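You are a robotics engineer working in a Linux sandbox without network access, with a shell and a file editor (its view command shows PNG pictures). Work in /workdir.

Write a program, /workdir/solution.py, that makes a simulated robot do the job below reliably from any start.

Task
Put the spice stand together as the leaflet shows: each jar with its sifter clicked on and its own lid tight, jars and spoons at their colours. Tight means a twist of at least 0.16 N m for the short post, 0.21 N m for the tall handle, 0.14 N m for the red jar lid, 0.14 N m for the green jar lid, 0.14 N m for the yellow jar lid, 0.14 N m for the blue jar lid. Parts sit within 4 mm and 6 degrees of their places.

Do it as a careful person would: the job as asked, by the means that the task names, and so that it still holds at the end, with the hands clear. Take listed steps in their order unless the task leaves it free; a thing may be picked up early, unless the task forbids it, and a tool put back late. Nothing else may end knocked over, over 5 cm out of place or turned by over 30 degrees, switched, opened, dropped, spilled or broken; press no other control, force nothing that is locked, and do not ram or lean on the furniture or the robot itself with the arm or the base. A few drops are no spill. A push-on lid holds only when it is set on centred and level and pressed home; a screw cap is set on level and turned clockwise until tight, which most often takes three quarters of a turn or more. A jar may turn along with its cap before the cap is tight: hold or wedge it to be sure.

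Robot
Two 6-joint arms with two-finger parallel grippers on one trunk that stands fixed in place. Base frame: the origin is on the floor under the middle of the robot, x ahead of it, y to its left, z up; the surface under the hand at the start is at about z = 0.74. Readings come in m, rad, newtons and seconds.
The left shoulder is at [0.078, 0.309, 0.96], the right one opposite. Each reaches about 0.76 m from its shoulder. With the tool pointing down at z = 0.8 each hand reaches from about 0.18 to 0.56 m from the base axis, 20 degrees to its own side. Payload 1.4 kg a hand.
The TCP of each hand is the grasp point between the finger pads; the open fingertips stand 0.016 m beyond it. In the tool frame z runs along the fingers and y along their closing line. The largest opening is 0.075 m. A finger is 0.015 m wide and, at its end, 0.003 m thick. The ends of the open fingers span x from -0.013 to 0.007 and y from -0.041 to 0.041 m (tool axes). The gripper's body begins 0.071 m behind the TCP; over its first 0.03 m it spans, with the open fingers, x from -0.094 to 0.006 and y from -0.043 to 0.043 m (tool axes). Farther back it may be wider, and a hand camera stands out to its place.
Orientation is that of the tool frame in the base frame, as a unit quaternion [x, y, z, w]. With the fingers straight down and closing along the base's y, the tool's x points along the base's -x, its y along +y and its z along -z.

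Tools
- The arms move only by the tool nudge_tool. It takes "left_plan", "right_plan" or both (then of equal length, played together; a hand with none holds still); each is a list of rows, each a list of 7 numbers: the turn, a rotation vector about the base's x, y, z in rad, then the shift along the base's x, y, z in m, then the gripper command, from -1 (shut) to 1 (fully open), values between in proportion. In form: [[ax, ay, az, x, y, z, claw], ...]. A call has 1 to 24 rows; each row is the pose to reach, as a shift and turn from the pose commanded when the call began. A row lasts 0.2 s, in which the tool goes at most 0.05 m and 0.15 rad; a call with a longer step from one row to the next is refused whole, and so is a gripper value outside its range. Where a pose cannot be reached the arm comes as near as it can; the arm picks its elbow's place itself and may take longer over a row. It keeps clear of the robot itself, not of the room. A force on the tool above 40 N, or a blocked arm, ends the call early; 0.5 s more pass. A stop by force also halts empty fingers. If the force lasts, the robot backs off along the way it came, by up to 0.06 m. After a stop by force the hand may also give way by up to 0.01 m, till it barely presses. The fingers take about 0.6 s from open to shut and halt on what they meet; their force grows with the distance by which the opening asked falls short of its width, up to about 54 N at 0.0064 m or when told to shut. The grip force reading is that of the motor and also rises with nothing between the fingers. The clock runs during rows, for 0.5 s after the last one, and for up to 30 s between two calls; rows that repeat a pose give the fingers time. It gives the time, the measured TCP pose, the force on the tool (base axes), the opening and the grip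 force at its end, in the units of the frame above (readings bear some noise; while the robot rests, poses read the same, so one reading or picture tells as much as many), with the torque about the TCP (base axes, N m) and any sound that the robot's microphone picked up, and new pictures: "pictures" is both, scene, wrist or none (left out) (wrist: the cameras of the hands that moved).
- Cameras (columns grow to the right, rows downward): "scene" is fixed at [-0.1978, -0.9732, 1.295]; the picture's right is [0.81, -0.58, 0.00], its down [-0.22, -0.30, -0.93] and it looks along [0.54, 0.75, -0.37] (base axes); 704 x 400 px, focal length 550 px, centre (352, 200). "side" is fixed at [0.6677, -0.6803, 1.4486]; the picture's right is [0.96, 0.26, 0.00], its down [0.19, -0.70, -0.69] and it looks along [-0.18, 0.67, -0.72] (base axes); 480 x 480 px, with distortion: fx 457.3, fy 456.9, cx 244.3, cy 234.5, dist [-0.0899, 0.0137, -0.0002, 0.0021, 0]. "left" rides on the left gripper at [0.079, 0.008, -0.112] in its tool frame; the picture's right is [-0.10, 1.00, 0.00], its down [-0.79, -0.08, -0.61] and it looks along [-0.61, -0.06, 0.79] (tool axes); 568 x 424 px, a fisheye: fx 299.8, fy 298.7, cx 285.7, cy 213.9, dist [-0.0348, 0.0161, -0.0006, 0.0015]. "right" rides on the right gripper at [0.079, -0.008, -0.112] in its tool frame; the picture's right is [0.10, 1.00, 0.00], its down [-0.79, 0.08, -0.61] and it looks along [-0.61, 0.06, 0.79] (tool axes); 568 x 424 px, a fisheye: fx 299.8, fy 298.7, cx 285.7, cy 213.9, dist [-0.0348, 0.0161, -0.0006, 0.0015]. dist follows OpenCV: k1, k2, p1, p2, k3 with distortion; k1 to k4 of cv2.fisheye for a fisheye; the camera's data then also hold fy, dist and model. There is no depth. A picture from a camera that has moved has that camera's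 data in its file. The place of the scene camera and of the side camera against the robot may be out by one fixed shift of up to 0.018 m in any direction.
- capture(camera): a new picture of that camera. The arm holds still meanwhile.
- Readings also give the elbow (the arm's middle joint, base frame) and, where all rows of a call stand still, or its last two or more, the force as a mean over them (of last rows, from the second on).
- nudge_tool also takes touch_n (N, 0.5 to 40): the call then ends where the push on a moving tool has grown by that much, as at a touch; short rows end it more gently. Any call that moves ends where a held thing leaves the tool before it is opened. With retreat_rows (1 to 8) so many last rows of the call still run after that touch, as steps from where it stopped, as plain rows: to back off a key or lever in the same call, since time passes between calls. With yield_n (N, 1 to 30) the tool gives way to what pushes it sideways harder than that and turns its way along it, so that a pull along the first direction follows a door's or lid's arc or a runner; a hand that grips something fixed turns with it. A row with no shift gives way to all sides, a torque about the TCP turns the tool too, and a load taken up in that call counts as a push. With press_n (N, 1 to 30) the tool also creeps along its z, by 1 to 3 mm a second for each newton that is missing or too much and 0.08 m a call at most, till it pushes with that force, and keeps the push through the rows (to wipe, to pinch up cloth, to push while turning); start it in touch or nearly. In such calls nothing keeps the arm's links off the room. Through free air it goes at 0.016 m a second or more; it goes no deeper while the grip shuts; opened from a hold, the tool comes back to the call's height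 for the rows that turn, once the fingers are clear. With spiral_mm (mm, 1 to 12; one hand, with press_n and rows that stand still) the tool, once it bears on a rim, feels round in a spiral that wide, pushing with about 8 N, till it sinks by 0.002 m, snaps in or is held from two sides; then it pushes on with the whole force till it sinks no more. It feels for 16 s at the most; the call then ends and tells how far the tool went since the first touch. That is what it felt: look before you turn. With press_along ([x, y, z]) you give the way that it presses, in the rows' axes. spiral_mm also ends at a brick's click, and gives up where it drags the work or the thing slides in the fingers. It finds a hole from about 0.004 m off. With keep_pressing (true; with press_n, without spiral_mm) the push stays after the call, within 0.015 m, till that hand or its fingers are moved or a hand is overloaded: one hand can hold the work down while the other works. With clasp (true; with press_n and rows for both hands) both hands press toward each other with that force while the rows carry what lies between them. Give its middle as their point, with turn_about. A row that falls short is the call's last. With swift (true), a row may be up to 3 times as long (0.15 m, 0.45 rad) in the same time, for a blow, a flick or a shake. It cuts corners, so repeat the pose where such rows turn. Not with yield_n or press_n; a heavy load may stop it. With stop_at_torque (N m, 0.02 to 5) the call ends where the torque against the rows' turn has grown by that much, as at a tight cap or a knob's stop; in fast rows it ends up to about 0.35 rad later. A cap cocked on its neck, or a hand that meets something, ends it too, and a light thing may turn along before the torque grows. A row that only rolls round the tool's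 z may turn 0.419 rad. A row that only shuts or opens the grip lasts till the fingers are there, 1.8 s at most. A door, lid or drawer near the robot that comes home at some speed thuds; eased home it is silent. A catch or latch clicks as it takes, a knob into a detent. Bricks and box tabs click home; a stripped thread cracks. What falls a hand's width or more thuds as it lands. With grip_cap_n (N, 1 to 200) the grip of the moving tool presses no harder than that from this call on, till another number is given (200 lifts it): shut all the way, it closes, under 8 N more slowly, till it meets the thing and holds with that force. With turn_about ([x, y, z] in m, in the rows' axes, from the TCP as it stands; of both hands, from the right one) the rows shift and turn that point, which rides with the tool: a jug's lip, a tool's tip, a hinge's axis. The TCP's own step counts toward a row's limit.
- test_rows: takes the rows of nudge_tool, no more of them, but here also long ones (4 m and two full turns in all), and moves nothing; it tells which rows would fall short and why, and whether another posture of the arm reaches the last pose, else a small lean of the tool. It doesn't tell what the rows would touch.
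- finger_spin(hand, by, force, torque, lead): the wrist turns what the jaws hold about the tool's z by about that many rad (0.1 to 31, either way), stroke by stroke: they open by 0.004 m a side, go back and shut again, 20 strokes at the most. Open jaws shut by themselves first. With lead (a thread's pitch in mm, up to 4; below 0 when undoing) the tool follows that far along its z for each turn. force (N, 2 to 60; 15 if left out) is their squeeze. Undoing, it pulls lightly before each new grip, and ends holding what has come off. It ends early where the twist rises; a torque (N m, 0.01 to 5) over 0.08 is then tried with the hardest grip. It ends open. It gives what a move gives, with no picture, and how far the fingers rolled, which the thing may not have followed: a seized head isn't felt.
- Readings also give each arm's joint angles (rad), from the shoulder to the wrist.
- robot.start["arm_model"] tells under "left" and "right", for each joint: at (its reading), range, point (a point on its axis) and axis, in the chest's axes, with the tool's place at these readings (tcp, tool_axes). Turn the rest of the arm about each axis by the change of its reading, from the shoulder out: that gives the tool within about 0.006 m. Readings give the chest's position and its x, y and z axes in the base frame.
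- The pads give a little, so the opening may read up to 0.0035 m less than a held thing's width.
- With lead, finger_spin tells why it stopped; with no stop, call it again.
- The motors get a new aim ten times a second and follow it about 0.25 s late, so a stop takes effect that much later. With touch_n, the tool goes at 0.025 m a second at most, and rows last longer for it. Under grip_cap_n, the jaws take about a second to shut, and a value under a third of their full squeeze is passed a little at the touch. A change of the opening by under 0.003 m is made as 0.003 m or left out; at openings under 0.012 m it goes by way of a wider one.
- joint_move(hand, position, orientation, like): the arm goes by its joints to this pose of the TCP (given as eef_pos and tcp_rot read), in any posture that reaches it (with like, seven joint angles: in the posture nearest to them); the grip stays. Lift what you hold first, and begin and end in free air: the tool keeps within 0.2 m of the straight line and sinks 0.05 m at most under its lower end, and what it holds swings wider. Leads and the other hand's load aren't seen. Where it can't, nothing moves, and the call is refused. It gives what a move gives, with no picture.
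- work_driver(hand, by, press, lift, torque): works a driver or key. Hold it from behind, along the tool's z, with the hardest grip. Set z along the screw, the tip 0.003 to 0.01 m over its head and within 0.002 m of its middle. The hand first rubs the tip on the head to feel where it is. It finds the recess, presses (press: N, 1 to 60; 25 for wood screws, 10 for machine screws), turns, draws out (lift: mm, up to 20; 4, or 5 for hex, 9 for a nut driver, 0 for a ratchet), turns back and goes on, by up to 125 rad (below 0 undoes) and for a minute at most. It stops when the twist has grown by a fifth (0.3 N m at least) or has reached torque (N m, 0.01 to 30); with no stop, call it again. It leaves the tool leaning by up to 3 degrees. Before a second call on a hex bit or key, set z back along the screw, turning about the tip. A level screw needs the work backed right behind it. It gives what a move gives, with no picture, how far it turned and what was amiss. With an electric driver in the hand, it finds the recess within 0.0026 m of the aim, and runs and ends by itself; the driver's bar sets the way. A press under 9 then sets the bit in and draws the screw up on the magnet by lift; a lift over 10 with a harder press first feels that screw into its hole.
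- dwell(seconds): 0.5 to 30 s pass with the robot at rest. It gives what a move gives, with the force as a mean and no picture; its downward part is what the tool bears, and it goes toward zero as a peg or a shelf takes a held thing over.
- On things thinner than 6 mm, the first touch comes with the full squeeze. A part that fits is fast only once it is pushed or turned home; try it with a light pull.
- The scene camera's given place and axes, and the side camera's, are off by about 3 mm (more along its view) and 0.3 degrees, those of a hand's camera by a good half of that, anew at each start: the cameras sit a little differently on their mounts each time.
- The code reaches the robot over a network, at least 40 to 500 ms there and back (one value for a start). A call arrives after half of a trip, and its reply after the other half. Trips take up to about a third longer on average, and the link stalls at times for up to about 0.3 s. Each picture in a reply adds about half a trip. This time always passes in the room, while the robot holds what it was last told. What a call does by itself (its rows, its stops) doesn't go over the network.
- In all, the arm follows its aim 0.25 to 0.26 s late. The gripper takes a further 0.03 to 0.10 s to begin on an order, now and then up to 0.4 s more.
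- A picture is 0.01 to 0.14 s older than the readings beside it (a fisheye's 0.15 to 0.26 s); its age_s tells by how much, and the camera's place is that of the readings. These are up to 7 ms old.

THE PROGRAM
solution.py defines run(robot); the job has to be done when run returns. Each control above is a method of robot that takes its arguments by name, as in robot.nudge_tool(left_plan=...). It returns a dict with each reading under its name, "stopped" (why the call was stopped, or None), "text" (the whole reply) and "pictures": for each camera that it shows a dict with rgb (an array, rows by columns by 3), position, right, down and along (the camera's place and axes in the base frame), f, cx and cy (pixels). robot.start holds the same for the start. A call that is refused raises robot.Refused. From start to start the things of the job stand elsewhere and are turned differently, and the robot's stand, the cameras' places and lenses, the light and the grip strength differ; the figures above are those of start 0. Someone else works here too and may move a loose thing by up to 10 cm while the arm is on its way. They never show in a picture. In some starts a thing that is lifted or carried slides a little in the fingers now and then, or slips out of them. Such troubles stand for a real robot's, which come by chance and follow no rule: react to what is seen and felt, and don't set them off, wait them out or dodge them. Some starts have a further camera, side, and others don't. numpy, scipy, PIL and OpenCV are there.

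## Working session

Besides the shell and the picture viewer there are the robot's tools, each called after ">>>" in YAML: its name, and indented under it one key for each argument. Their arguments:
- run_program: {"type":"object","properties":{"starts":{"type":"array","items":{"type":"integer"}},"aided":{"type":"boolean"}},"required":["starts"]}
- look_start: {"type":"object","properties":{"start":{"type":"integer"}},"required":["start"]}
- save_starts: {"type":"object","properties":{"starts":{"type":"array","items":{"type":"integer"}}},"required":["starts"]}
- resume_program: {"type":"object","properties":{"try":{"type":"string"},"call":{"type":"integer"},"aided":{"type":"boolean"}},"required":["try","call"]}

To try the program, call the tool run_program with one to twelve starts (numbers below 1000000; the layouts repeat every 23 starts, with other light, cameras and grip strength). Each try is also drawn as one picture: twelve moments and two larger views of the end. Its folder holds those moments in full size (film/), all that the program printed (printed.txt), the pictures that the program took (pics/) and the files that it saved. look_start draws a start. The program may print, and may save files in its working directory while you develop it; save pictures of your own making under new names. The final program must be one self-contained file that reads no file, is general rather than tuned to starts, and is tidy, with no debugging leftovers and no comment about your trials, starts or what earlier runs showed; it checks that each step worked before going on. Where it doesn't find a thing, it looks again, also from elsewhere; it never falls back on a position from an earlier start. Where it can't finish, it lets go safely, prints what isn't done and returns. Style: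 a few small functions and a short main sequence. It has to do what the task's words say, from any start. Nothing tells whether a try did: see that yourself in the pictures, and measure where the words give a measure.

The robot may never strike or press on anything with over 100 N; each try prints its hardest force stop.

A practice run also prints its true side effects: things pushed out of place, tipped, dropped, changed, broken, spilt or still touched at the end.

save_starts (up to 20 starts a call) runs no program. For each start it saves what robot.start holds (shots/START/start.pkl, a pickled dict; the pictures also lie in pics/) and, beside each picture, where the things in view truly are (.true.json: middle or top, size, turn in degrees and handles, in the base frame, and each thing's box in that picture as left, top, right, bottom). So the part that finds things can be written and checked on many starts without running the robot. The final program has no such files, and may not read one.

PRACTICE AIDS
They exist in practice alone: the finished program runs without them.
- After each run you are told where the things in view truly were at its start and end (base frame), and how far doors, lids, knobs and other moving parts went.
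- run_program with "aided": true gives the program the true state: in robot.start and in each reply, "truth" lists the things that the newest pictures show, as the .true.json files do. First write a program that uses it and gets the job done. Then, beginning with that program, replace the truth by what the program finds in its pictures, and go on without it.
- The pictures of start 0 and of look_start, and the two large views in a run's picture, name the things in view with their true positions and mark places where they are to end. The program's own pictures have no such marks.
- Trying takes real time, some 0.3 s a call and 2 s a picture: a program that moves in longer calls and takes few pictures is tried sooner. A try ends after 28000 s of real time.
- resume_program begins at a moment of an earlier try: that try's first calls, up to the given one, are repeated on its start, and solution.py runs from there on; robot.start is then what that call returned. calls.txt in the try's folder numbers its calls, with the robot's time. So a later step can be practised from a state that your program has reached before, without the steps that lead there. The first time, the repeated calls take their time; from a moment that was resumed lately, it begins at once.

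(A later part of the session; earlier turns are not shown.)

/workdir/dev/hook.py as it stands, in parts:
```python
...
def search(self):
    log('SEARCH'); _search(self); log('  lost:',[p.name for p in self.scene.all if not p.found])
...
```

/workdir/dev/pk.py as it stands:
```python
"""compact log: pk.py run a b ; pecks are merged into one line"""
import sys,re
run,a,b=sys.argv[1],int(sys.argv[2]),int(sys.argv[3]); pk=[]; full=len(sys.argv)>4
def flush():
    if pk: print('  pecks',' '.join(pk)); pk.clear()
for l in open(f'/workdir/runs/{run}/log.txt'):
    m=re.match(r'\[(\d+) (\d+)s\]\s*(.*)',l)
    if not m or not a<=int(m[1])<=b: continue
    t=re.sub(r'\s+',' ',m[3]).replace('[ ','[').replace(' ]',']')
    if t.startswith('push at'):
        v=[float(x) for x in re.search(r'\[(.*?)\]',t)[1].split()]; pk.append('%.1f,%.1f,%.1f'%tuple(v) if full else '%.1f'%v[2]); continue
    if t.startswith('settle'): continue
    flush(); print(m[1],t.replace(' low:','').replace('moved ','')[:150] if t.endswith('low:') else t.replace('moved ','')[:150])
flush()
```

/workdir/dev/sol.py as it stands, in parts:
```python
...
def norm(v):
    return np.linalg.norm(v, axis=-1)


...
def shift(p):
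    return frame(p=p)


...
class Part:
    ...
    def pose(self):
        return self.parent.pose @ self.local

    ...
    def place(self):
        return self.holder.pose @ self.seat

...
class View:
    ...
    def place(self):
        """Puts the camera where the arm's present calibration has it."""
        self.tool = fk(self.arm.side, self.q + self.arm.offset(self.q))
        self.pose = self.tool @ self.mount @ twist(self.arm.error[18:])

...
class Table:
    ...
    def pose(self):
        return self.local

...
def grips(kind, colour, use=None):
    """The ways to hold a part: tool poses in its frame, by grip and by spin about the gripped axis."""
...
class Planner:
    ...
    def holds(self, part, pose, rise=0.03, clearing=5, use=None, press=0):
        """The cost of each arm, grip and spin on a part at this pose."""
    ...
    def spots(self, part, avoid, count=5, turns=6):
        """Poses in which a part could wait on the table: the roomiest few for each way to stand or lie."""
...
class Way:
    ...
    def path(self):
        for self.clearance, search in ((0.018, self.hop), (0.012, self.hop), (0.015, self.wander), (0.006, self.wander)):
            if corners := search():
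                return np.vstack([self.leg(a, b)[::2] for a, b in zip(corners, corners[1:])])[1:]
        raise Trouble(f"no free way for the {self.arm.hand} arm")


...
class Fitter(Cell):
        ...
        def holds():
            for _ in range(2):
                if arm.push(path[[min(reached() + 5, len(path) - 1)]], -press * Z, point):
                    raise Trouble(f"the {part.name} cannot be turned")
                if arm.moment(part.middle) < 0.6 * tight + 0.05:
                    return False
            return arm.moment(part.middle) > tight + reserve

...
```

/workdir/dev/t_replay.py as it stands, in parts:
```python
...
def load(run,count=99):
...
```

```bash
cd /workdir && cat > /tmp/sf.py <<'E'
import sys,pickle,glob; sys.path[:0]=['/workdir/dev','/workdir']
from sol import *
np.set_printoptions(precision=3,suppress=True,linewidth=200)
for ck in sys.argv[1:]:
  job=pickle.load(open(f'/workdir/runs/{ck}.pkl','rb'))[0]; P=job.planner; sc=job.scene; P.whim=0
  for part in [p for p in sc.sifters if not p.done]:
    g=grips(part.kind,part.colour)
    lab=np.array(['%+.0f/%.1f'%(np.degrees(np.arccos(-t[0,2,2]))*np.sign(t[0,2,0]),norm(t[0,:3,3]-p)*1e3) for t,p in zip(g.tools,g.points)])
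    show=lambda c:' '.join('lr'[k]+':'+','.join('%s(%d)'%(l,n) for l,n in zip(lab,np.isfinite(c[k]).sum(1)) if n) for k in (0,1))
    print(ck,part.holder.name,part.middle,'local',part.local[:3,3],part.pose[:3,2],'table',sc.table.pose[:3,3],sc.table.pose[:3,2],'seat',part.place[:3,3])
    print('  pick',show(P.holds(part,part.pose))); print('  seat',show(P.holds(part,part.place@shift(.0015*Z),.02)))
    sp=P.spots(part,[(sc.base.middle,.104)],12); print('  spots',[(s[:2,3].round(2).tolist(),int(np.isfinite(P.holds(part,s)[0]).sum()),int(np.isfinite(P.holds(part,s)[1]).sum())) for s in sp])
E
python3 /tmp/sf.py 040_start24/ck_0957 040_start30/ck_0827 040_start38/ck_0844 040_start41/ck_0801 040_start44/ck_0702
```

```text
040_start24/ck_0957 yellow jar [0.571 0.031 0.742] local [ 0.067  0.027 -0.   ] [ 0.    -0.001  1.   ] table [0.504 0.004 0.738] [0.005 0.001 1.   ] seat [ 0.455 -0.045  0.839]
  pick l: r:
  seat l:+40/13.5(1),+40/12.0(2),+30/13.5(1),+30/12.0(1),+20/13.5(1),+20/12.0(1),+10/13.5(1),+10/12.0(1),-20/13.5(2),-20/12.0(2),-30/13.5(5),-30/12.0(5),-40/13.5(7),-40/12.0(6) r:+40/13.5(2),+40/12.0(2),+30/13.5(2),+30/12.0(2),+20/13.5(3),+20/12.0(3),+10/13.5(4),+10/12.0(4),-0/13.5(3),-0/12.0(3),-10/13.5(6),-10/12.0(6),-20/13.5(4),-20/12.0(4),-30/13.5(4),-30/12.0(4),-40/13.5(4),-40/12.0(3)
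  spots [([0.38, 0.04], 110, 79), ([0.42, -0.24], 2, 89), ([0.48, 0.06], 77, 14), ([0.59, -0.22], 0, 17), ([0.44, -0.3], 0, 123), ([0.52, -0.32], 0, 106), ([0.36, -0.21], 10, 122), ([0.34, -0.02], 83, 62), ([0.46, 0.21], 118, 4), ([0.63, -0.17], 0, 4), ([0.53, -0.22], 0, 59), ([0.65, -0.24], 0, 2)]
040_start30/ck_0827 blue jar [0.61  0.096 0.741] local [ 0.105  0.096 -0.   ] [ 0.004 -0.002  1.   ] table [ 0.505 -0.     0.737] [ 0.007 -0.001  1.   ] seat [0.442 0.076 0.839]
  pick l: r:
  seat l:+40/13.5(3),+40/12.0(3),+30/13.5(3),+30/12.0(3),+20/13.5(2),+20/12.0(2),+10/13.5(3),+10/12.0(3),-0/13.5(5),-0/12.0(5),-10/13.5(6),-10/12.0(6),-20/13.5(4),-20/12.0(5),-30/13.5(5),-30/12.0(3),-40/13.5(5),-40/12.0(5) r:+30/13.5(1),+30/12.0(1),+20/12.0(1),-20/13.5(4),-20/12.0(4),-30/13.5(3),-30/12.0(2),-40/13.5(1),-40/12.0(1)
  spots [([0.36, -0.14], 40, 157), ([0.48, -0.14], 5, 95), ([0.42, -0.13], 18, 115), ([0.54, -0.13], 0, 61), ([0.31, -0.1], 75, 128), ([0.38, 0.17], 128, 17), ([0.29, -0.04], 63, 88), ([0.57, -0.08], 0, 12), ([0.46, 0.17], 85, 0), ([0.59, -0.15], 0, 9), ([0.28, 0.02], 56, 50), ([0.31, 0.14], 103, 43)]
040_start38/ck_0844 yellow jar [0.633 0.086 0.743] local [ 0.132  0.106 -0.   ] [-0.001 -0.001  1.   ] table [ 0.499 -0.019  0.739] [ 0.005 -0.     1.   ] seat [0.413 0.09  0.841]
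  pick l: r:
  seat l:+40/13.5(2),+40/12.0(2),+30/13.5(2),+30/12.0(2),+20/13.5(3),+20/12.0(3),+10/13.5(4),+10/12.0(4),-0/13.5(5),-0/12.0(5),-10/13.5(3),-10/12.0(3),-20/13.5(4),-20/12.0(4),-30/13.5(5),-30/12.0(5),-40/13.5(7),-40/12.0(7) r:+30/13.5(1),+30/12.0(1),+20/13.5(1),+20/12.0(1),-20/13.5(3),-20/12.0(3),-30/13.5(2),-30/12.0(2),-40/13.5(2),-40/12.0(2)
  spots [([0.5, -0.12], 2, 93), ([0.4, -0.13], 16, 121), ([0.56, -0.14], 0, 54), ([0.55, -0.08], 0, 19), ([0.36, -0.09], 51, 95), ([0.51, -0.18], 0, 112), ([0.53, 0.15], 48, 0), ([0.45, -0.09], 11, 70), ([0.61, -0.11], 0, 1), ([0.41, 0.18], 78, 1), ([0.47, 0.17], 72, 0), ([0.59, -0.03], 0, 4)]
040_start41/ck_0801 yellow jar [0.593 0.006 0.74 ] local [ 0.085 -0.003 -0.   ] [ 0.005 -0.003  1.   ] table [0.508 0.009 0.736] [ 0.008 -0.002  1.   ] seat [ 0.458 -0.161  0.837]
  pick l: r:
  seat l:-40/13.5(1),-40/12.0(1) r:+40/13.5(3),+40/12.0(3),+30/13.5(3),+30/12.0(3),+20/13.5(4),+20/12.0(4),+10/13.5(4),+10/12.0(4),-0/13.5(6),-0/12.0(6),-10/13.5(5),-10/12.0(5),-20/13.5(5),-20/12.0(5),-30/13.5(6),-30/12.0(6),-40/13.5(6),-40/12.0(6)
  spots [([0.41, -0.28], 0, 118), ([0.36, 0.03], 147, 102), ([0.41, 0.05], 143, 86), ([0.35, -0.25], 2, 133), ([0.33, -0.03], 96, 85), ([0.41, -0.34], 0, 117), ([0.47, 0.05], 91, 26), ([0.61, -0.27], 0, 1), ([0.47, -0.28], 0, 76), ([0.32, -0.09], 52, 67), ([0.62, -0.21], 0, 0), ([0.55, -0.29], 0, 40)]
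040_start44/ck_0702 yellow jar [0.638 0.109 0.742] local [0.131 0.103 0.   ] [ 0.    -0.006  1.   ] table [0.507 0.006 0.739] [ 0.007 -0.001  1.   ] seat [ 0.394 -0.068  0.84 ]
  pick l: r:
  seat l:+40/13.5(2),+40/12.0(2),+30/13.5(2),+30/12.0(2),+20/13.5(1),+20/12.0(1),+10/13.5(1),+10/12.0(1),-20/13.5(2),-20/12.0(2),-30/13.5(3),-30/12.0(3),-40/13.5(5),-40/12.0(5) r:+40/13.5(4),+40/12.0(4),+30/13.5(5),+30/12.0(5),+20/13.5(6),+20/12.0(6),+10/13.5(3),+10/12.0(3),-0/13.5(2),-0/12.0(2),-10/13.5(1),-10/12.0(1),-20/13.5(3),-20/12.0(3),-30/13.5(6),-30/12.0(6),-40/13.5(9),-40/12.0(9)
  spots [([0.49, -0.2], 0, 70), ([0.38, 0.1], 128, 56), ([0.44, 0.1], 91, 16), ([0.43, -0.19], 1, 79), ([0.58, -0.15], 0, 8), ([0.37, -0.17], 16, 87), ([0.42, -0.26], 0, 112), ([0.61, -0.1], 0, 0), ([0.5, 0.08], 51, 1), ([0.61, 0.02], 0, 0), ([0.62, -0.04], 0, 0), ([0.55, 0.04], 15, 0)]
040_start44/ck_0702 red jar [ 0.807 -0.224  0.74 ] local [ 0.299 -0.23   0.   ] [ 0.007 -0.001  1.   ] table [0.507 0.006 0.739] [ 0.007 -0.001  1.   ] seat [ 0.486 -0.028  0.84 ]
  pick l: r:
  seat l:+40/13.5(1),+40/12.0(1),+30/13.5(1),+30/12.0(1),+20/13.5(2),+20/12.0(2),-20/13.5(1),-20/12.0(1),-30/13.5(2),-30/12.0(2),-40/13.5(2),-40/12.0(2) r:-20/13.5(5),-20/12.0(5),-30/13.5(3),-30/12.0(2),-40/13.5(1),-40/12.0(1)
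  spots [([0.49, -0.2], 0, 70), ([0.38, 0.1], 128, 56), ([0.44, 0.1], 91, 16), ([0.43, -0.19], 1, 79), ([0.58, -0.15], 0, 8), ([0.37, -0.17], 16, 87), ([0.42, -0.26], 0, 112), ([0.61, -0.1], 0, 0), ([0.5, 0.08], 51, 1), ([0.61, 0.02], 0, 0), ([0.62, -0.04], 0, 0), ([0.55, 0.04], 15, 0)]
```

```bash
cd /workdir && python3 dev/pk.py 040_start44 0 70 | head -30; python3 dev/pk.py 040_start44 700 830
```

```text
38 find yellow spoon 0.15 [0.491, 0.245] axis 93 16
38 find blue spoon 0.05 [0.826, -0.176] axis 54 16
38 find sifter 0.30 [0.81, -0.223] up 16
38 find yellow spoon 0.26 [0.498, 0.252] axis 95 16
38 find blue spoon 0.46 [0.558, 0.233] axis -74 16
38 find sifter 0.33 [0.808, -0.227] up 16
38 find handle 0.46 [0.676, -0.107] axis -172 16
48 look handle 0.67 [-0.4 -0.6 -0.2] 1.0deg
48 look handle 0.82 [-0. 0.2 -0.] 0.2deg
48 look handle 0.72 [-0.3 0.3 0.] 0.3deg
48 find post 0.49 [0.374, 0.025] axis 76 16
57 look post 0.59 [-1. -0.4 0.2] 1.0deg
57 look post 0.71 [0.1 -0.1 0.2] 0.2deg
57 look post 0.70 [0.4 -0. -0.1] 0.2deg low: plate 0.43
57 SURVEY ['yellow spoon', 'sifter'] real 211 cpu 27 pics 38 moves 78 MB 214
57 CARRY r red jar h64 t-35 p35 i0 -> up [0.61, -0.2]
59 look red jar 0.76 [-0.3 -0. 0.1] 0.0deg low: handle 0.46
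61 look red jar 0.77 [-0.1 0.1 -0.1] 0.0deg
63 grip 45.0 F 29
65 look red jar 0.78 [-0.4 2.9 -0.2] 1.3deg
67 look red jar 0.76 [-0.2 0.3 -0.5] 0.2deg
69 look red jar 0.74 [0.6 -0.2 1.2] 0.0deg
702 DONE sifter
702 MOUNT sifter real 1443 cpu 93 pics 211 moves 1039 MB 282
702 TROUBLE no hand can bring the sifter to its place
706 MOUNT sifter real 1447 cpu 93 pics 211 moves 1042 MB 282
706 TROUBLE no hand can bring the sifter to its place
708 MOUNT sifter real 1448 cpu 93 pics 211 moves 1043 MB 282
708 TROUBLE no hand can bring the sifter to its place
710 MOUNT sifter real 1449 cpu 93 pics 211 moves 1044 MB 282
710 TROUBLE no hand can bring the sifter to its place
712 MOUNT sifter real 1451 cpu 93 pics 211 moves 1046 MB 282
712 TROUBLE no hand can bring the sifter to its place
714 MOUNT sifter real 1452 cpu 93 pics 211 moves 1047 MB 282
714 TROUBLE no hand can bring the sifter to its place
716 MOUNT sifter real 1453 cpu 94 pics 211 moves 1048 MB 282
716 TROUBLE no hand can bring the sifter to its place
716 GAVE UP sifter
718 MOUNT sifter real 1454 cpu 94 pics 211 moves 1049 MB 282
718 SEARCH
754 find sifter 0.87 [0.502, 0.146] up 16
754 lost: []
754 MOVE l sifter h5 t-30 p30 i0 -> up [0.49, -0.03]
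757 look sifter 0.94 [-0.5 -1.2 0.] 0.0deg
759 look sifter 1.00 [-0. 0.1 -0.] 0.0deg
761 look sifter 0.87 [-0.1 0.1 -0.] 0.0deg low: yellow spoon 0.48
764 grip 35.9 F 22
766 look sifter 1.00 [0.1 0.2 -0.3] 0.3deg low: yellow spoon 0.16
768 look sifter -1.00 [-0.2 0.5 -0.4] 0.2deg low: yellow spoon 0.21
768 TROUBLE something has been moved
771 SEARCH
789 lost: []
792 look sifter 1.00 [0.2 0.1 0.5] 0.1deg
794 look sifter 1.00 [0.6 -0. 0.6] 0.2deg low: yellow spoon 0.26 red jar 0.41
  pecks -102.8
800 look sifter 1.00 [0.8 0.6 0.] 0.0deg low: yellow spoon 0.27
800 MOUNT sifter real 1628 cpu 100 pics 264 moves 1163 MB 282
800 MOVE l sifter h5 t-40 p40 i0 -> up [0.49, -0.03]
802 look sifter 0.94 [-0. -0. 0.] 0.0deg low: yellow spoon 0.20
804 look sifter 0.81 [-0.1 0. -0.] 0.0deg low: yellow spoon 0.15 red jar 0.45
806 look sifter 0.68 [-0.1 0. -0.] 0.0deg low: yellow spoon 0.15
808 grip 36.3 F 22
810 look sifter 0.86 [-0. -0. -0.1] 0.2deg low: yellow spoon 0.18
812 look sifter -1.00 [-0.2 0.8 -1.2] 0.3deg low: yellow spoon 0.12
814 look sifter -1.00 [0.2 -0.3 0.6] 0.1deg low: yellow spoon 0.17
  pecks 5.7 1.3 0.5
822 look sifter -1.00 [0.4 -0. 0.3] 0.1deg low: yellow spoon 0.08
825 look sifter -1.00 [-0.5 -0.5 -1.] 0.1deg low: yellow spoon 0.12
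  pecks 1.2
```

View /workdir/runs/040_start44/film.png

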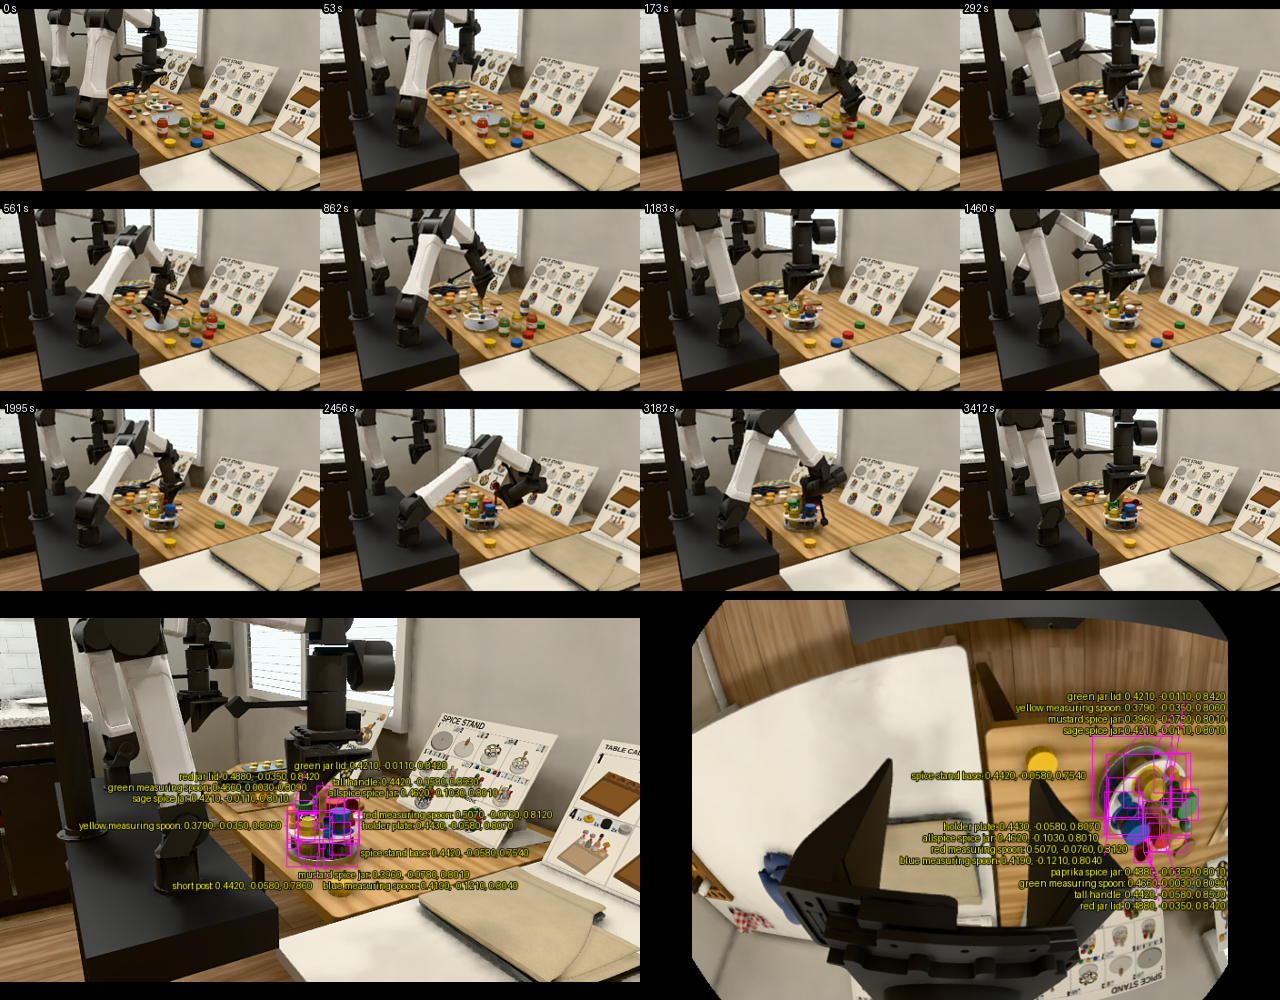

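```bash
cd /workdir && grep -n "yellow spoon" runs/040_start44/log.txt | grep -v low: | cut -c1-130 | head -20; python3 dev/pk.py 040_start44 1215 1810 | cut -c1-200 | grep -v '^[0-9]* look.*deg$' | head -120
```

```text
1:[38 70s]   find yellow spoon 0.15 [0.491, 0.245] axis 93 16
4:[38 70s]   find yellow spoon 0.26 [0.498, 0.252] axis 95 16
15:[57 146s] SURVEY ['yellow spoon', 'sifter'] real 211 cpu 27 pics 38 moves 78 MB 214
759:[1229 2240s] MOUNT yellow spoon real 2945 cpu 121 pics 396 moves 2327 MB 282
760:[1229 2240s] CARRY l yellow spoon h58 t-90 p2 i0 -> lying [0.35, 0.04]
764:[1269 2320s]   find yellow spoon 0.52 [0.508, 0.234] axis -104 16
766:[1269 2320s] MOUNT yellow spoon real 3007 cpu 126 pics 417 moves 2364 MB 282
767:[1269 2320s] MOVE l yellow spoon h58 t-76 p12 i1 -> up [0.38, -0.02]
774:[1282 2344s] TROUBLE the yellow spoon cannot be put there as it is held
779:[1294 2359s] MOUNT yellow spoon real 3039 cpu 128 pics 426 moves 2385 MB 282
780:[1294 2359s] MOVE l yellow spoon h58 t-76 p12 i1 -> up [0.38, -0.02]
801:[1326 2408s] CONFIRM yellow spoon [1.7 0.9 0.2] tilt 2.9 
802:[1326 2408s] DONE yellow spoon
1215 push [-0. -0. -25.] off [-0.8 3.8 -5.7] rot [1.4 0.4 1.1] F [-4.6, 0.1, 21.3] Mz 0.12 axis 0.15
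1222 grip 45.0 F 50
1223 push [-0. -0. -25.] off [-8.2 2.2 -9.5] rot [0.3 2.1 0.] F [1.2, -3.5, 22.7] Mz 0.18 axis 0.20
1224 push [-0. -0. -25.] off [-7.7 2.4 -9.8] rot [0.6 2.3 0.5] F [0.7, -2.3, 21.9] Mz 0.22 axis 0.23
1229 CONFIRM green lid [0. 0.1 1.1] tilt 1.1 
1229 DONE green lid
1229 MOUNT yellow spoon real 2945 cpu 121 pics 396 moves 2327 MB 282
1229 CARRY l yellow spoon h58 t-90 p2 i0 -> lying [0.35, 0.04]
1232 TROUBLE something has been moved
1234 SEARCH
1269 find yellow spoon 0.52 [0.508, 0.234] axis -104 16
1269 lost: []
1269 MOUNT yellow spoon real 3007 cpu 126 pics 417 moves 2364 MB 282
1269 MOVE l yellow spoon h58 t-76 p12 i1 -> up [0.38, -0.02]
1280 grip 10.1 F 28
1282 TROUBLE the yellow spoon cannot be put there as it is held
  pecks -14.4
1294 MOUNT yellow spoon real 3039 cpu 128 pics 426 moves 2385 MB 282
1294 MOVE l yellow spoon h58 t-76 p12 i1 -> up [0.38, -0.02]
1302 grip 10.1 F 27
  pecks 59.5 56.9 50.2 39.4 29.7 17.4 13.7 13.9
1326 CONFIRM yellow spoon [1.7 0.9 0.2] tilt 2.9 
1326 DONE yellow spoon
1326 MOUNT red spoon real 3097 cpu 130 pics 439 moves 2428 MB 282
1326 MOVE r red spoon h58 t55 p33 i15 -> up [0.5, -0.07]
1345 grip 9.5 F 31
1353 look red spoon 0.76 [0.6 0.4 0.7] 0.2deg low: yellow jar 0.40
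1355 look red spoon 0.66 [-0.1 -0.5 0.1] 0.5deg low: yellow jar 0.42
  pecks 59.4 53.9 45.8 35.1 21.4 13.7 12.4 13.5
1365 look red spoon 0.65 [1. 0.3 0.6] 0.4deg low: yellow jar 0.46
1369 look red spoon 0.50 [0.7 0.7 0.] 0.9deg low: yellow jar 0.39
1369 CONFIRM red spoon [-2.1 -4.5 0.4] tilt 5.6 
1369 DONE red spoon
1369 MOUNT green spoon real 3171 cpu 132 pics 454 moves 2484 MB 282
1369 MOVE l green spoon h58 t-76 p11 i1 -> up [0.46, 0.02]
1383 grip 9.7 F 29
  pecks 60.6 57.2 48.5 36.3 23.6 11.6 12.5
1402 look green spoon 0.80 [0.2 -0.7 0.3] 0.4deg low: post 0.19
1406 CONFIRM green spoon [-3.2 -0.9 0.4] tilt 3.8 
1406 DONE green spoon
1406 MOUNT blue spoon real 3237 cpu 134 pics 467 moves 2536 MB 282
1406 CARRY l blue spoon h58 t-90 p1 i1 -> lying [0.36, 0.23]
1414 grip 9.9 F 28
1418 look blue spoon 0.91 [0.5 0.3 -0.8] 0.2deg low: yellow spoon 0.44
  pecks -11.6
1426 MOVE r blue spoon h58 t-69 p26 i15 -> up [0.42, -0.11]
1439 grip 9.7 F 28
1444 look blue spoon 0.77 [2.5 4.4 1.] 3.6deg low: handle 0.49
  pecks 60.7 60.0 60.2 60.0 60.1 60.1 60.5 60.0 60.3 60.6 60.0 60.6 60.2 60.6 60.3 60.1 60.5
1467 look blue spoon 0.80 [-0.3 -0.7 0.4] 0.8deg low: handle 0.48
1470 look blue spoon 0.83 [-0.4 -1.1 0.3] 0.5deg low: handle 0.46
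  pecks 60.9 60.2 60.9 60.4 61.0 60.7 60.3 60.8 59.9 60.5 61.0 60.3 60.7 60.4 60.3 60.9
1488 look blue spoon 0.69 [-0.2 0. 0.8] 0.7deg low: handle 0.19
  pecks 61.6 60.6 60.8 60.5 60.3 60.8 60.6 60.9 60.0 60.6 61.2 60.6 61.1 60.5 60.7 61.0
1510 look blue spoon 0.70 [-0.3 -0.2 0.4] 0.5deg low: handle 0.29
  pecks 60.9 60.9 60.4 60.2 60.4 60.9 60.4 60.8 60.3 61.0 61.3 60.7 60.8 60.5 60.5 61.0
1535 look blue spoon 0.80 [-0.2 -1. 0.4] 1.3deg low: handle 0.41
  pecks 60.8 60.9 61.0 59.8 61.0 60.3 60.4 61.0 59.3 58.3 60.2 61.2 60.5 61.0 59.1 58.2 60.3 61.4
1558 look blue spoon 0.81 [0.1 -0.2 0.3] 0.4deg low: handle 0.23
  pecks 61.2 60.5 61.0 60.8 61.4 60.9 60.6 61.1 60.7 60.6 61.4 60.7 61.2 60.2 60.7 61.1
1580 TROUBLE the blue spoon does not enter its seat
1586 look blue spoon 0.79 [-0.1 -1. -0.2] 1.0deg low: yellow spoon 0.47
  pecks -14.0
1594 look blue spoon 0.93 [0.5 -0.3 -0.] 0.3deg low: yellow spoon 0.38
1594 MOUNT blue spoon real 3843 cpu 144 pics 512 moves 3087 MB 282
1594 MOVE r blue spoon h58 t-69 p26 i15 -> up [0.42, -0.11]
1596 look blue spoon 0.93 [-0.3 -0.2 -0.] 0.2deg low: yellow spoon 0.38
1605 grip 9.7 F 28
1614 look blue spoon 0.66 [0.2 0.7 0.2] 0.1deg low: handle 0.49
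  pecks 61.2 59.8 60.3 60.4 60.1 60.3 60.1 60.0 60.5 59.8 60.2 61.1 60.3 60.7 60.5 60.1 60.4
  pecks 61.4 61.2 61.3 60.7 61.1 61.4 60.6 61.1 60.6 60.9 61.6 60.8 61.2 61.0 60.7 61.0
  pecks 61.0 60.2 60.9 60.2 60.7 60.4 60.3 60.8 60.2 60.7 61.2 60.4 60.9 60.4 60.3 60.9
  pecks 61.1 60.0 60.7 60.2 60.7 60.7 59.9 60.4 59.9 60.2 60.8 59.9 60.5 59.9 60.0 60.6
  pecks 60.8 60.7 60.9 60.4 60.8 61.0 60.2 60.7 60.2 60.4 60.9 60.3 61.0 60.6 60.3 60.8
  pecks 61.1 60.7 60.8 60.3 60.8 60.5 60.2 60.8 60.0 60.1 60.9 60.3 60.8 60.2 60.2 61.0
1752 TROUBLE the blue spoon does not enter its seat
1758 look blue spoon 0.76 [-0.3 -1.6 2.5] 2.2deg low: yellow spoon 0.48
  pecks -11.9
1766 MOUNT blue spoon real 4422 cpu 151 pics 548 moves 3624 MB 282
1766 MOVE r blue spoon h58 t-69 p26 i15 -> up [0.42, -0.11]
1768 look blue spoon 0.93 [0. -0.3 -0.] 0.1deg low: yellow spoon 0.32
1779 grip 9.7 F 28
  pecks 59.8 56.2 47.5 34.6 22.0 12.3 12.8
1801 look blue spoon 0.60 [0.7 1.1 0.6] 0.7deg low: post 0.22
1805 look blue spoon 0.74 [-0.1 0.1 0.2] 0.6deg low: handle 0.42 post 0.29
1805 CONFIRM blue spoon [-0.5 -0.6 -1.] tilt 0.9 
1805 DONE blue spoon
1808 END real 4498 cpu 153 pics 562 moves 3684 MB 282
```

```bash
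cd /workdir && cat dev/sheet.py; ls runs/040_start44/v | awk '$1>"1430" && $1<"1810"' | tr '\n' ' '; python3 - <<'E'
import cv2,numpy as np
ims=[cv2.imread(f'/workdir/runs/040_start44/v/{n}.jpg') for n in ('1444','1467','1558','1801')]
cv2.imwrite('/workdir/pics/sheet.jpg',np.vstack([np.hstack(ims[:2]),np.hstack(ims[2:])]))
E
```

```text
import sys,glob,cv2,numpy as np
# sheet.py run first last [cols] [scale]
run,a,b=sys.argv[1],int(sys.argv[2]),int(sys.argv[3]); cols=int(sys.argv[4]) if len(sys.argv)>4 else 3; sc=float(sys.argv[5]) if len(sys.argv)>5 else .6
ims=[cv2.resize(cv2.imread(f),None,fx=sc,fy=sc,interpolation=cv2.INTER_AREA) for f in sorted(glob.glob(f'/workdir/runs/{run}/v/*.jpg')) if a<=int(f[-8:-4])<=b][:16]
ims+=[ims[0]*0]*(-len(ims)%cols)
cv2.imwrite('/workdir/pics/sheet.jpg',np.vstack([np.hstack(ims[i:i+cols]) for i in range(0,len(ims),cols)]))
1431.jpg 1433.jpg 1437.jpg 1441.jpg 1444.jpg 1446.jpg 1448.jpg 1467.jpg 1470.jpg 1488.jpg 1491.jpg 1510.jpg 1513.jpg 1535.jpg 1538.jpg 1558.jpg 1561.jpg 1579.jpg 1586.jpg 1588.jpg 1594.jpg 1596.jpg 1598.jpg 1600.jpg 1603.jpg 1607.jpg 1610.jpg 1612.jpg 1614.jpg 1637.jpg 1640.jpg 1662.jpg 1665.jpg 1683.jpg 1686.jpg 1705.jpg 1708.jpg 1728.jpg 1731.jpg 1751.jpg 1758.jpg 1760.jpg 1766.jpg 1768.jpg 1770.jpg 1772.jpg 1777.jpg 1781.jpg 1784.jpg 1786.jpg 1788.jpg 1801.jpg 1805.jpg 
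```

View /workdir/pics/sheet.jpg

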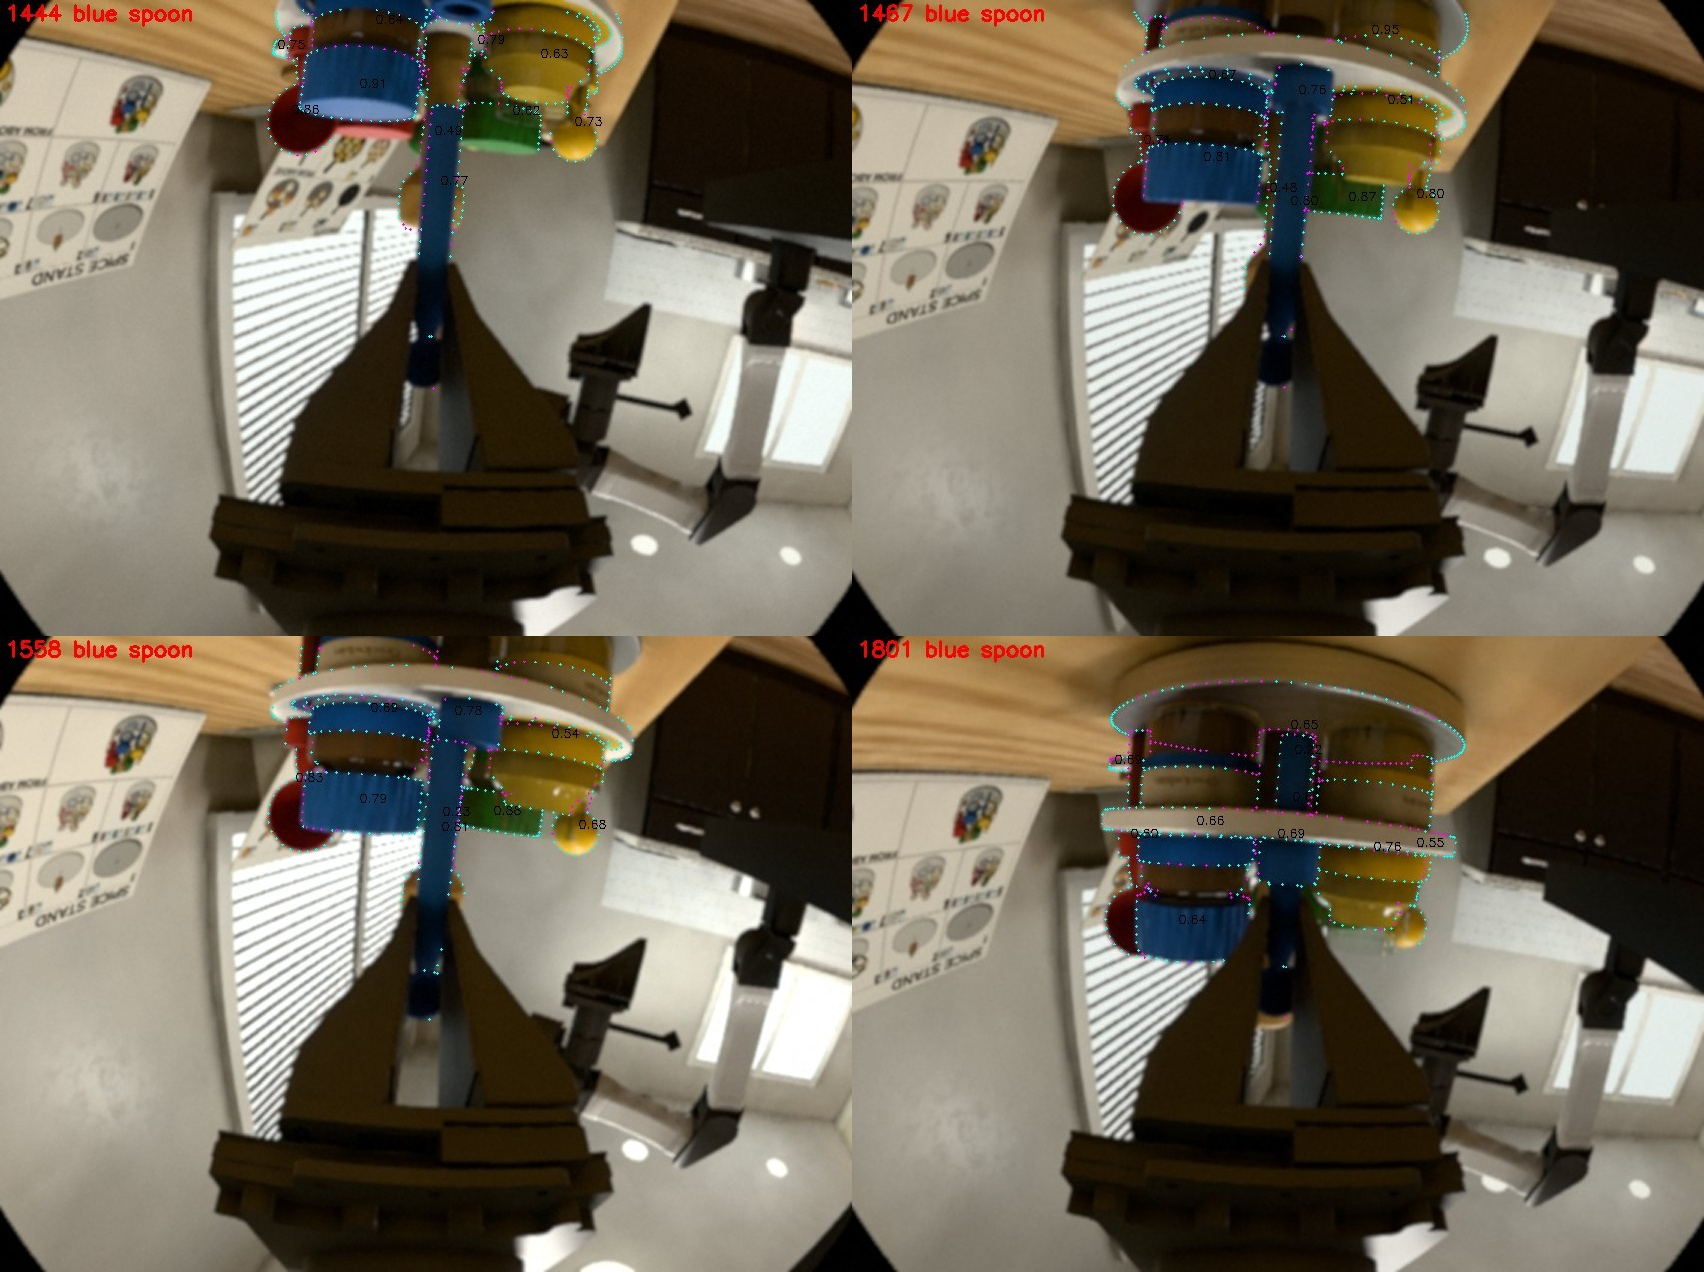

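```bash
cd /workdir && python3 dev/pk.py 040_start44 1426 1800 | grep look | cut -c1-62 | awk '$1<1450 || ($1>1604 && $1<1640) || $1>1778'; cat > dev/stats.py <<'E'
"""pecks per insertion, by kind: stats.py run-prefix"""
import sys,re,glob,collections
res=collections.defaultdict(list)
for f in sorted(glob.glob(f'/workdir/runs/{sys.argv[1]}*/log.txt')):
    kind=None; zs=[]; s=f.split('start')[1].split('/')[0]
    def flush(ok):
        global kind
        if kind:
            m={'post':12,'plate':20,'handle':12,'jar':48,'sifter':6,'lid':18.7,'spoon':62}[kind]; r={'post':9,'plate':5,'handle':9,'jar':6,'sifter':3.5,'lid':12.5,'spoon':25}[kind]
            n=sum(z>m-3.5 for z in zs); res[kind].append((f'{n}' if n<6 else f'{n}@{s}')+('' if ok else '!'))
        kind=None; zs.clear()
    for l in open(f):
        if ' MOVE ' in l: flush(False); kind=re.search(r'(post|plate|handle|jar|sifter|lid|spoon)',l)[1]
        elif 'push at' in l and kind: zs.append(float(re.search(r'push at \[(.*?)\]',l)[1].split()[2]))
        elif 'CONFIRM' in l: flush('BAD' not in l)
        elif 'TROUBLE' in l: flush(False)
for k,v in res.items(): print(k,*v)
E
python3 dev/stats.py 040
```

```text
1426 look blue spoon 0.97 [1.1 1.1 -0.] 0.1deg
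1429 look blue spoon 0.93 [-0.3 0.1 -0.1] 0.0deg
1431 look blue spoon 0.91 [0. 0.1 -0.] 0.1deg
1433 look blue spoon 0.90 [-0.1 0.1 -0.] 0.0deg
1437 look blue spoon 0.93 [-0. 0. -0.] 0.0deg
1441 look blue spoon 0.89 [-0.1 0.3 -0.5] 0.1deg
1444 look blue spoon 0.77 [2.5 4.4 1.] 3.6deg low: handle 0.49
1446 look blue spoon 0.76 [0.5 -0.2 -0.3] 0.2deg
1448 look blue spoon 0.91 [-0.2 -0.8 0.3] 1.0deg
1607 look blue spoon 0.91 [-0.2 0.9 0.7] 0.8deg
1610 look blue spoon 0.53 [1.8 4.6 1.4] 4.0deg
1612 look blue spoon 0.69 [0.5 -0.5 -0.3] 0.3deg
1614 look blue spoon 0.66 [0.2 0.7 0.2] 0.1deg low: handle 0.4
1637 look blue spoon 0.80 [-0.3 -0.5 0.4] 0.7deg
1781 look blue spoon 0.91 [-1. 0.1 -0.6] 1.0deg
1784 look blue spoon 0.74 [1.1 0.4 1.] 1.0deg
1786 look blue spoon 0.88 [0.4 1.4 -0.4] 0.5deg
1788 look blue spoon 0.83 [0.2 -0.3 0.2] 0.7deg
post 2 0 0 0 0! 19@34 0 0 0! 1 8@38 6@41 0 0
plate 0 1 1 1 0 1 0 2 0 1 1 0
handle 0 0 0 1 3 44@35 0 0! 28@37 0 31@41 0 0
jar 0 0 0! 0 0 0! 0 0! 0 0 53@25 0 0 0! 33@30 0 0 0 12@34 0 0 0! 0 0 0 0 0 16@36 0 0 0 16@37 0 0 0 0 0 0 0 4 0 0 0 0 0 0 0 0 0 0 0
sifter 1 0 7@24 2 5 0 1 0 5 0 0 0 1 2 3 1 5 0 3 9@36 1 1 1 0 1 1 5 0 1 0 1 0 5 1 0 44@43 0 0 0! 1
lid 1 0 12@24 4 3 3 5 0 20@30 2 17@34 1 0 3 4 12@35 1 0! 4 7@36 5 1 11@36 15@37 5 3 3 0 8@38 1 0 1 4 7@43 6@43 0 6@43 0 3 6@44
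spoon 2 1 3 1 0! 1 2 1! 1 1 1 0 1 0! 0! 0! 0! 0! 0! 0! 13@34 25@34! 0 1 1 1 10@36 2 26@36 0! 0 11@37 1 1 1 0! 1 11@38 39@38 0 1 1 2 3 3 8@43 2 1 0! 1 1 1 97@44! 97@44! 1
```

```bash
cd /workdir && cat > dev/stats2.py <<'E'
"""in-hand corrections before the first peck against pecks needed: stats2.py run-prefix kind"""
import sys,re,glob,numpy as np
out=[]; want=sys.argv[2]; m={'post':12,'plate':20,'handle':12,'jar':48,'sifter':6,'lid':18.7,'spoon':62}[want]
for f in sorted(glob.glob(f'/workdir/runs/{sys.argv[1]}*/log.txt')):
    on=False; s=f.split('start')[1].split('/')[0]
    for l in open(f):
        if ' MOVE ' in l: on=want in l; head=' '.join(l.split()[3:-5]); call=l.split()[0][1:]; looks=[]; zs=[]; held=False
        elif not on: continue
        elif ' grip ' in l: held=True
        elif ' look ' in l and held and not zs:
            v=[float(x) for x in re.search(r'moved \[(.*?)\]',l)[1].split()]; looks.append('%s:%.1f'%(re.search(r' (-?\d\.\d\d) moved',l)[1][-3:],np.hypot(*v[:2])))
        elif 'push at' in l: zs.append([float(x) for x in re.search(r'push at \[(.*?)\]',l)[1].split()])
        elif 'CONFIRM' in l or 'TROUBLE' in l:
            on=False
            if zs:
                n=sum(z[2]>m-3.5 for z in zs); ins=[z for z in zs if z[2]<m-3.5]
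                out.append((n,s,call,head,*looks,'in',ins[0][:2] if ins else '-'))
for o in sorted(out,key=lambda o:-o[0])[:int(sys.argv[3])]: print(*o)
E
python3 dev/stats2.py 040 spoon 24; python3 dev/stats2.py 040 jar 9; python3 dev/stats2.py 040 handle 12;  python3 dev/stats2.py 040 post 12
```

```text
97 44 1426 r blue spoon h58 t-69 p26 .89:0.3 .77:5.1 .76:0.5 .91:0.8 in [3.5, 0.3]
97 44 1594 r blue spoon h58 t-69 p26 .91:0.9 .53:4.9 .69:0.7 .66:0.7 in -
39 38 1508 r green spoon h58 t55 p34 .53:3.2 .60:1.8 .67:0.5 .72:0.3 in [0.3, 2.9]
26 36 1575 r green spoon h58 t55 p35 .69:1.4 .71:1.2 .53:0.0 .65:1.5 in [-1.6, 2.7]
25 34 1944 r green spoon h58 t-76 p11 .91:0.9 .83:2.8 .77:0.7 .68:0.3 in [2.0, 1.6]
13 34 1854 l blue spoon h58 t-76 p14 .94:1.0 .91:0.9 .89:0.8 .89:0.7 in [2.5, -3.3]
11 37 1524 l yellow spoon h58 t-76 p13 .94:0.8 .94:0.7 .97:0.1 .94:1.0 in [-2.1, -0.4]
11 38 1443 l yellow spoon h58 t-76 p13 .93:0.8 .93:1.4 .93:0.8 .93:1.2 in [-2.3, 1.8]
10 36 1467 l yellow spoon h58 t-76 p13 .94:1.0 .93:0.7 .93:0.3 .93:0.5 in [-2.5, 0.6]
8 43 1655 l yellow spoon h58 t-76 p13 .94:1.8 .94:1.2 .94:0.8 .94:0.9 in [-1.7, -0.2]
3 24 1450 l yellow spoon h58 t-76 p13 .94:1.0 .97:1.3 .97:1.3 .90:1.1 in [-1.5, -0.6]
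3 41 1268 r blue spoon h58 t62 p31 .83:0.5 .71:0.9 .75:1.2 .78:0.3 in [-0.5, 2.1]
3 43 1618 r green spoon h58 t62 p37 .94:0.9 .88:1.3 .84:0.5 .67:0.3 in [0.3, 0.0]
2 24 1373 r red spoon h58 t62 p27 .78:1.1 .93:0.5 .86:0.4 .77:0.6 in [-0.9, 0.3]
2 25 1854 l red spoon h58 t-76 p9 .94:0.9 .97:1.8 .87:1.0 .90:0.5 in [-0.2, 0.0]
2 36 1537 r red spoon h58 t-69 p16 .90:0.5 .00:3.9 .84:0.5 .87:0.4 in [-0.8, 0.3]
2 41 1231 l red spoon h58 t-76 p9 .94:0.3 .94:2.1 .97:0.7 .94:1.0 in [-0.5, 0.9]
2 43 1699 r red spoon h58 t48 p37 .83:1.2 .72:0.9 .83:0.1 .75:0.6 in [-1.3, 0.3]
1 24 1410 r green spoon h58 t62 p29 .75:1.1 .63:1.0 .67:0.4 .64:0.5 in [-0.8, 0.9]
1 24 1483 l blue spoon h58 t-76 p20 .94:1.0 .94:3.4 .72:0.4 .68:0.3 in [-0.5, -0.4]
1 25 1816 r yellow spoon h58 t62 p39 .86:0.5 .71:1.4 .79:0.3 .68:0.4 in [1.5, -1.4]
1 25 1891 r green spoon h58 t69 p34 .94:0.9 .65:2.3 .60:0.5 .77:0.4 in [-0.6, 1.0]
1 25 2045 l blue spoon h58 t-76 p20 .97:0.7 .94:1.8 .94:1.0 .94:0.6 in [0.4, -0.6]
1 30 1356 r green spoon h58 t-76 p11 .94:0.9 .94:0.7 .97:1.8 .94:0.7 in [1.2, 1.2]
53 25 882 r red jar h64 t12 p12 .61:3.2 .58:2.2 .58:4.7 .57:2.3 in [-1.2, -7.4]
33 30 501 l red jar h64 t12 p12 .66:1.4 .62:2.2 .59:0.8 .63:1.2 in [2.0, -1.5]
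16 36 519 r red jar h64 t-0 p1 .76:2.4 .68:1.7 .77:1.0 .72:0.8 in [0.7, -1.0]
16 37 687 r red jar h64 t-0 p0 .76:1.3 .74:0.7 .79:1.2 .75:0.2 in [0.9, -1.2]
12 34 664 l yellow jar h64 t-45 p45 .88:0.6 .82:2.2 .90:1.6 .92:0.2 in [2.2, 4.2]
4 41 543 r red jar h64 t-12 p11 .81:2.3 .74:3.1 .71:0.1 .81:1.9 in [-3.3, -2.5]
0 24 580 r green jar h64 t-12 p12 .81:0.5 .76:0.8 .68:0.5 .63:0.3 in [-1.9, -1.7]
0 24 614 r red jar h64 t-0 p0 .78:0.8 .72:0.4 .74:1.3 .79:0.9 in [2.1, -2.6]
0 24 678 r blue jar h64 t-45 p45 .81:1.1 .81:0.4 .78:0.4 .78:0.6 in [-1.3, -2.9]
44 35 424 l handle h36 t-77 p18 .66:0.5 .78:1.2 .82:1.2 .65:1.0 in [0.2, -0.3]
31 41 303 r handle h36 t-77 p11 .82:0.6 .85:1.5 .57:1.6 .82:0.6 in [1.9, -0.6]
28 37 399 l handle h36 t-77 p11 .65:0.3 .96:1.0 .95:0.7 .76:1.6 in [1.0, -2.2]
3 34 451 r handle h36 t-77 p18 .66:0.2 .55:1.8 .72:0.6 .74:0.7 in [1.5, 0.3]
1 30 324 r handle h84 t-65 p33 .82:0.5 .74:0.9 .84:1.0 .88:0.8 in [1.4, 1.5]
0 24 365 r handle h84 t-15 p15 .78:2.7 .80:0.5 .80:0.5 .80:0.3 in [-0.2, -0.3]
0 25 402 r handle h36 t-77 p31 .86:4.8 .77:2.3 .56:0.0 .70:2.5 .96:1.2 in [1.1, -0.1]
0 27 467 l handle h84 t65 p26 .78:0.9 .92:2.2 .87:0.8 .88:0.3 in [-0.1, -1.2]
0 36 302 r handle h36 t53 p38 .83:0.3 .72:3.4 .76:0.7 .86:0.8 in [1.2, 0.3]
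0 38 365 r handle h84 t44 p48 .39:1.7 .95:3.4 .95:0.9 .95:0.9 in [0.7, -0.0]
0 43 581 r handle h84 t65 p24 .86:1.4 .77:1.8 .83:1.0 .88:0.0 in [0.5, -0.7]
0 44 309 r handle h84 t53 p34 .84:1.5 .55:2.8 .76:0.9 .91:0.2 in [2.1, 0.4]
19 34 256 l post h30 t-65 p25 .72:0.3 .76:0.4 .79:1.6 .76:1.7 in [2.3, 1.1]
8 38 190 l post h21 t44 p46 .88:1.3 .97:2.6 .95:1.5 .93:0.2 in [0.1, -0.3]
6 41 105 l post h30 t44 p53 .86:1.2 .00:0.4 .00:0.5 .97:0.9 in [0.4, 0.5]
2 24 171 r post h30 t44 p47 .89:0.7 .97:1.2 .76:0.1 .83:1.5 .85:0.6 in [0.2, 0.2]
1 37 163 l post h30 t-65 p25 .76:0.8 .73:1.6 .59:2.0 .68:0.9 in [1.2, -0.8]
0 25 130 r post h30 t44 p46 .74:1.1 .91:1.8 .83:2.2 .78:1.1 in [1.3, 1.3]
0 27 287 r post h30 t44 p46 .85:1.2 .95:0.7 .92:0.6 .95:0.4 in [0.9, 0.4]
0 30 112 r post h30 t44 p46 .91:0.8 .94:2.7 .92:2.2 .95:0.3 in [1.1, 0.6]
0 35 251 l post h30 t53 p37 .91:0.1 .94:1.7 .86:1.1 .92:0.2 in [0.8, 1.6]
0 36 126 l post h30 t-65 p27 .78:0.7 .90:0.2 .88:0.5 .82:0.1 in [0.3, -1.4]
0 43 378 r post h30 t44 p53 .86:0.1 .89:1.5 .92:1.7 .95:0.7 in [1.2, -0.9]
0 44 111 l post h30 t44 p47 .89:1.0 .92:0.4 .89:0.5 .89:0.3 in [0.4, -0.5]
```

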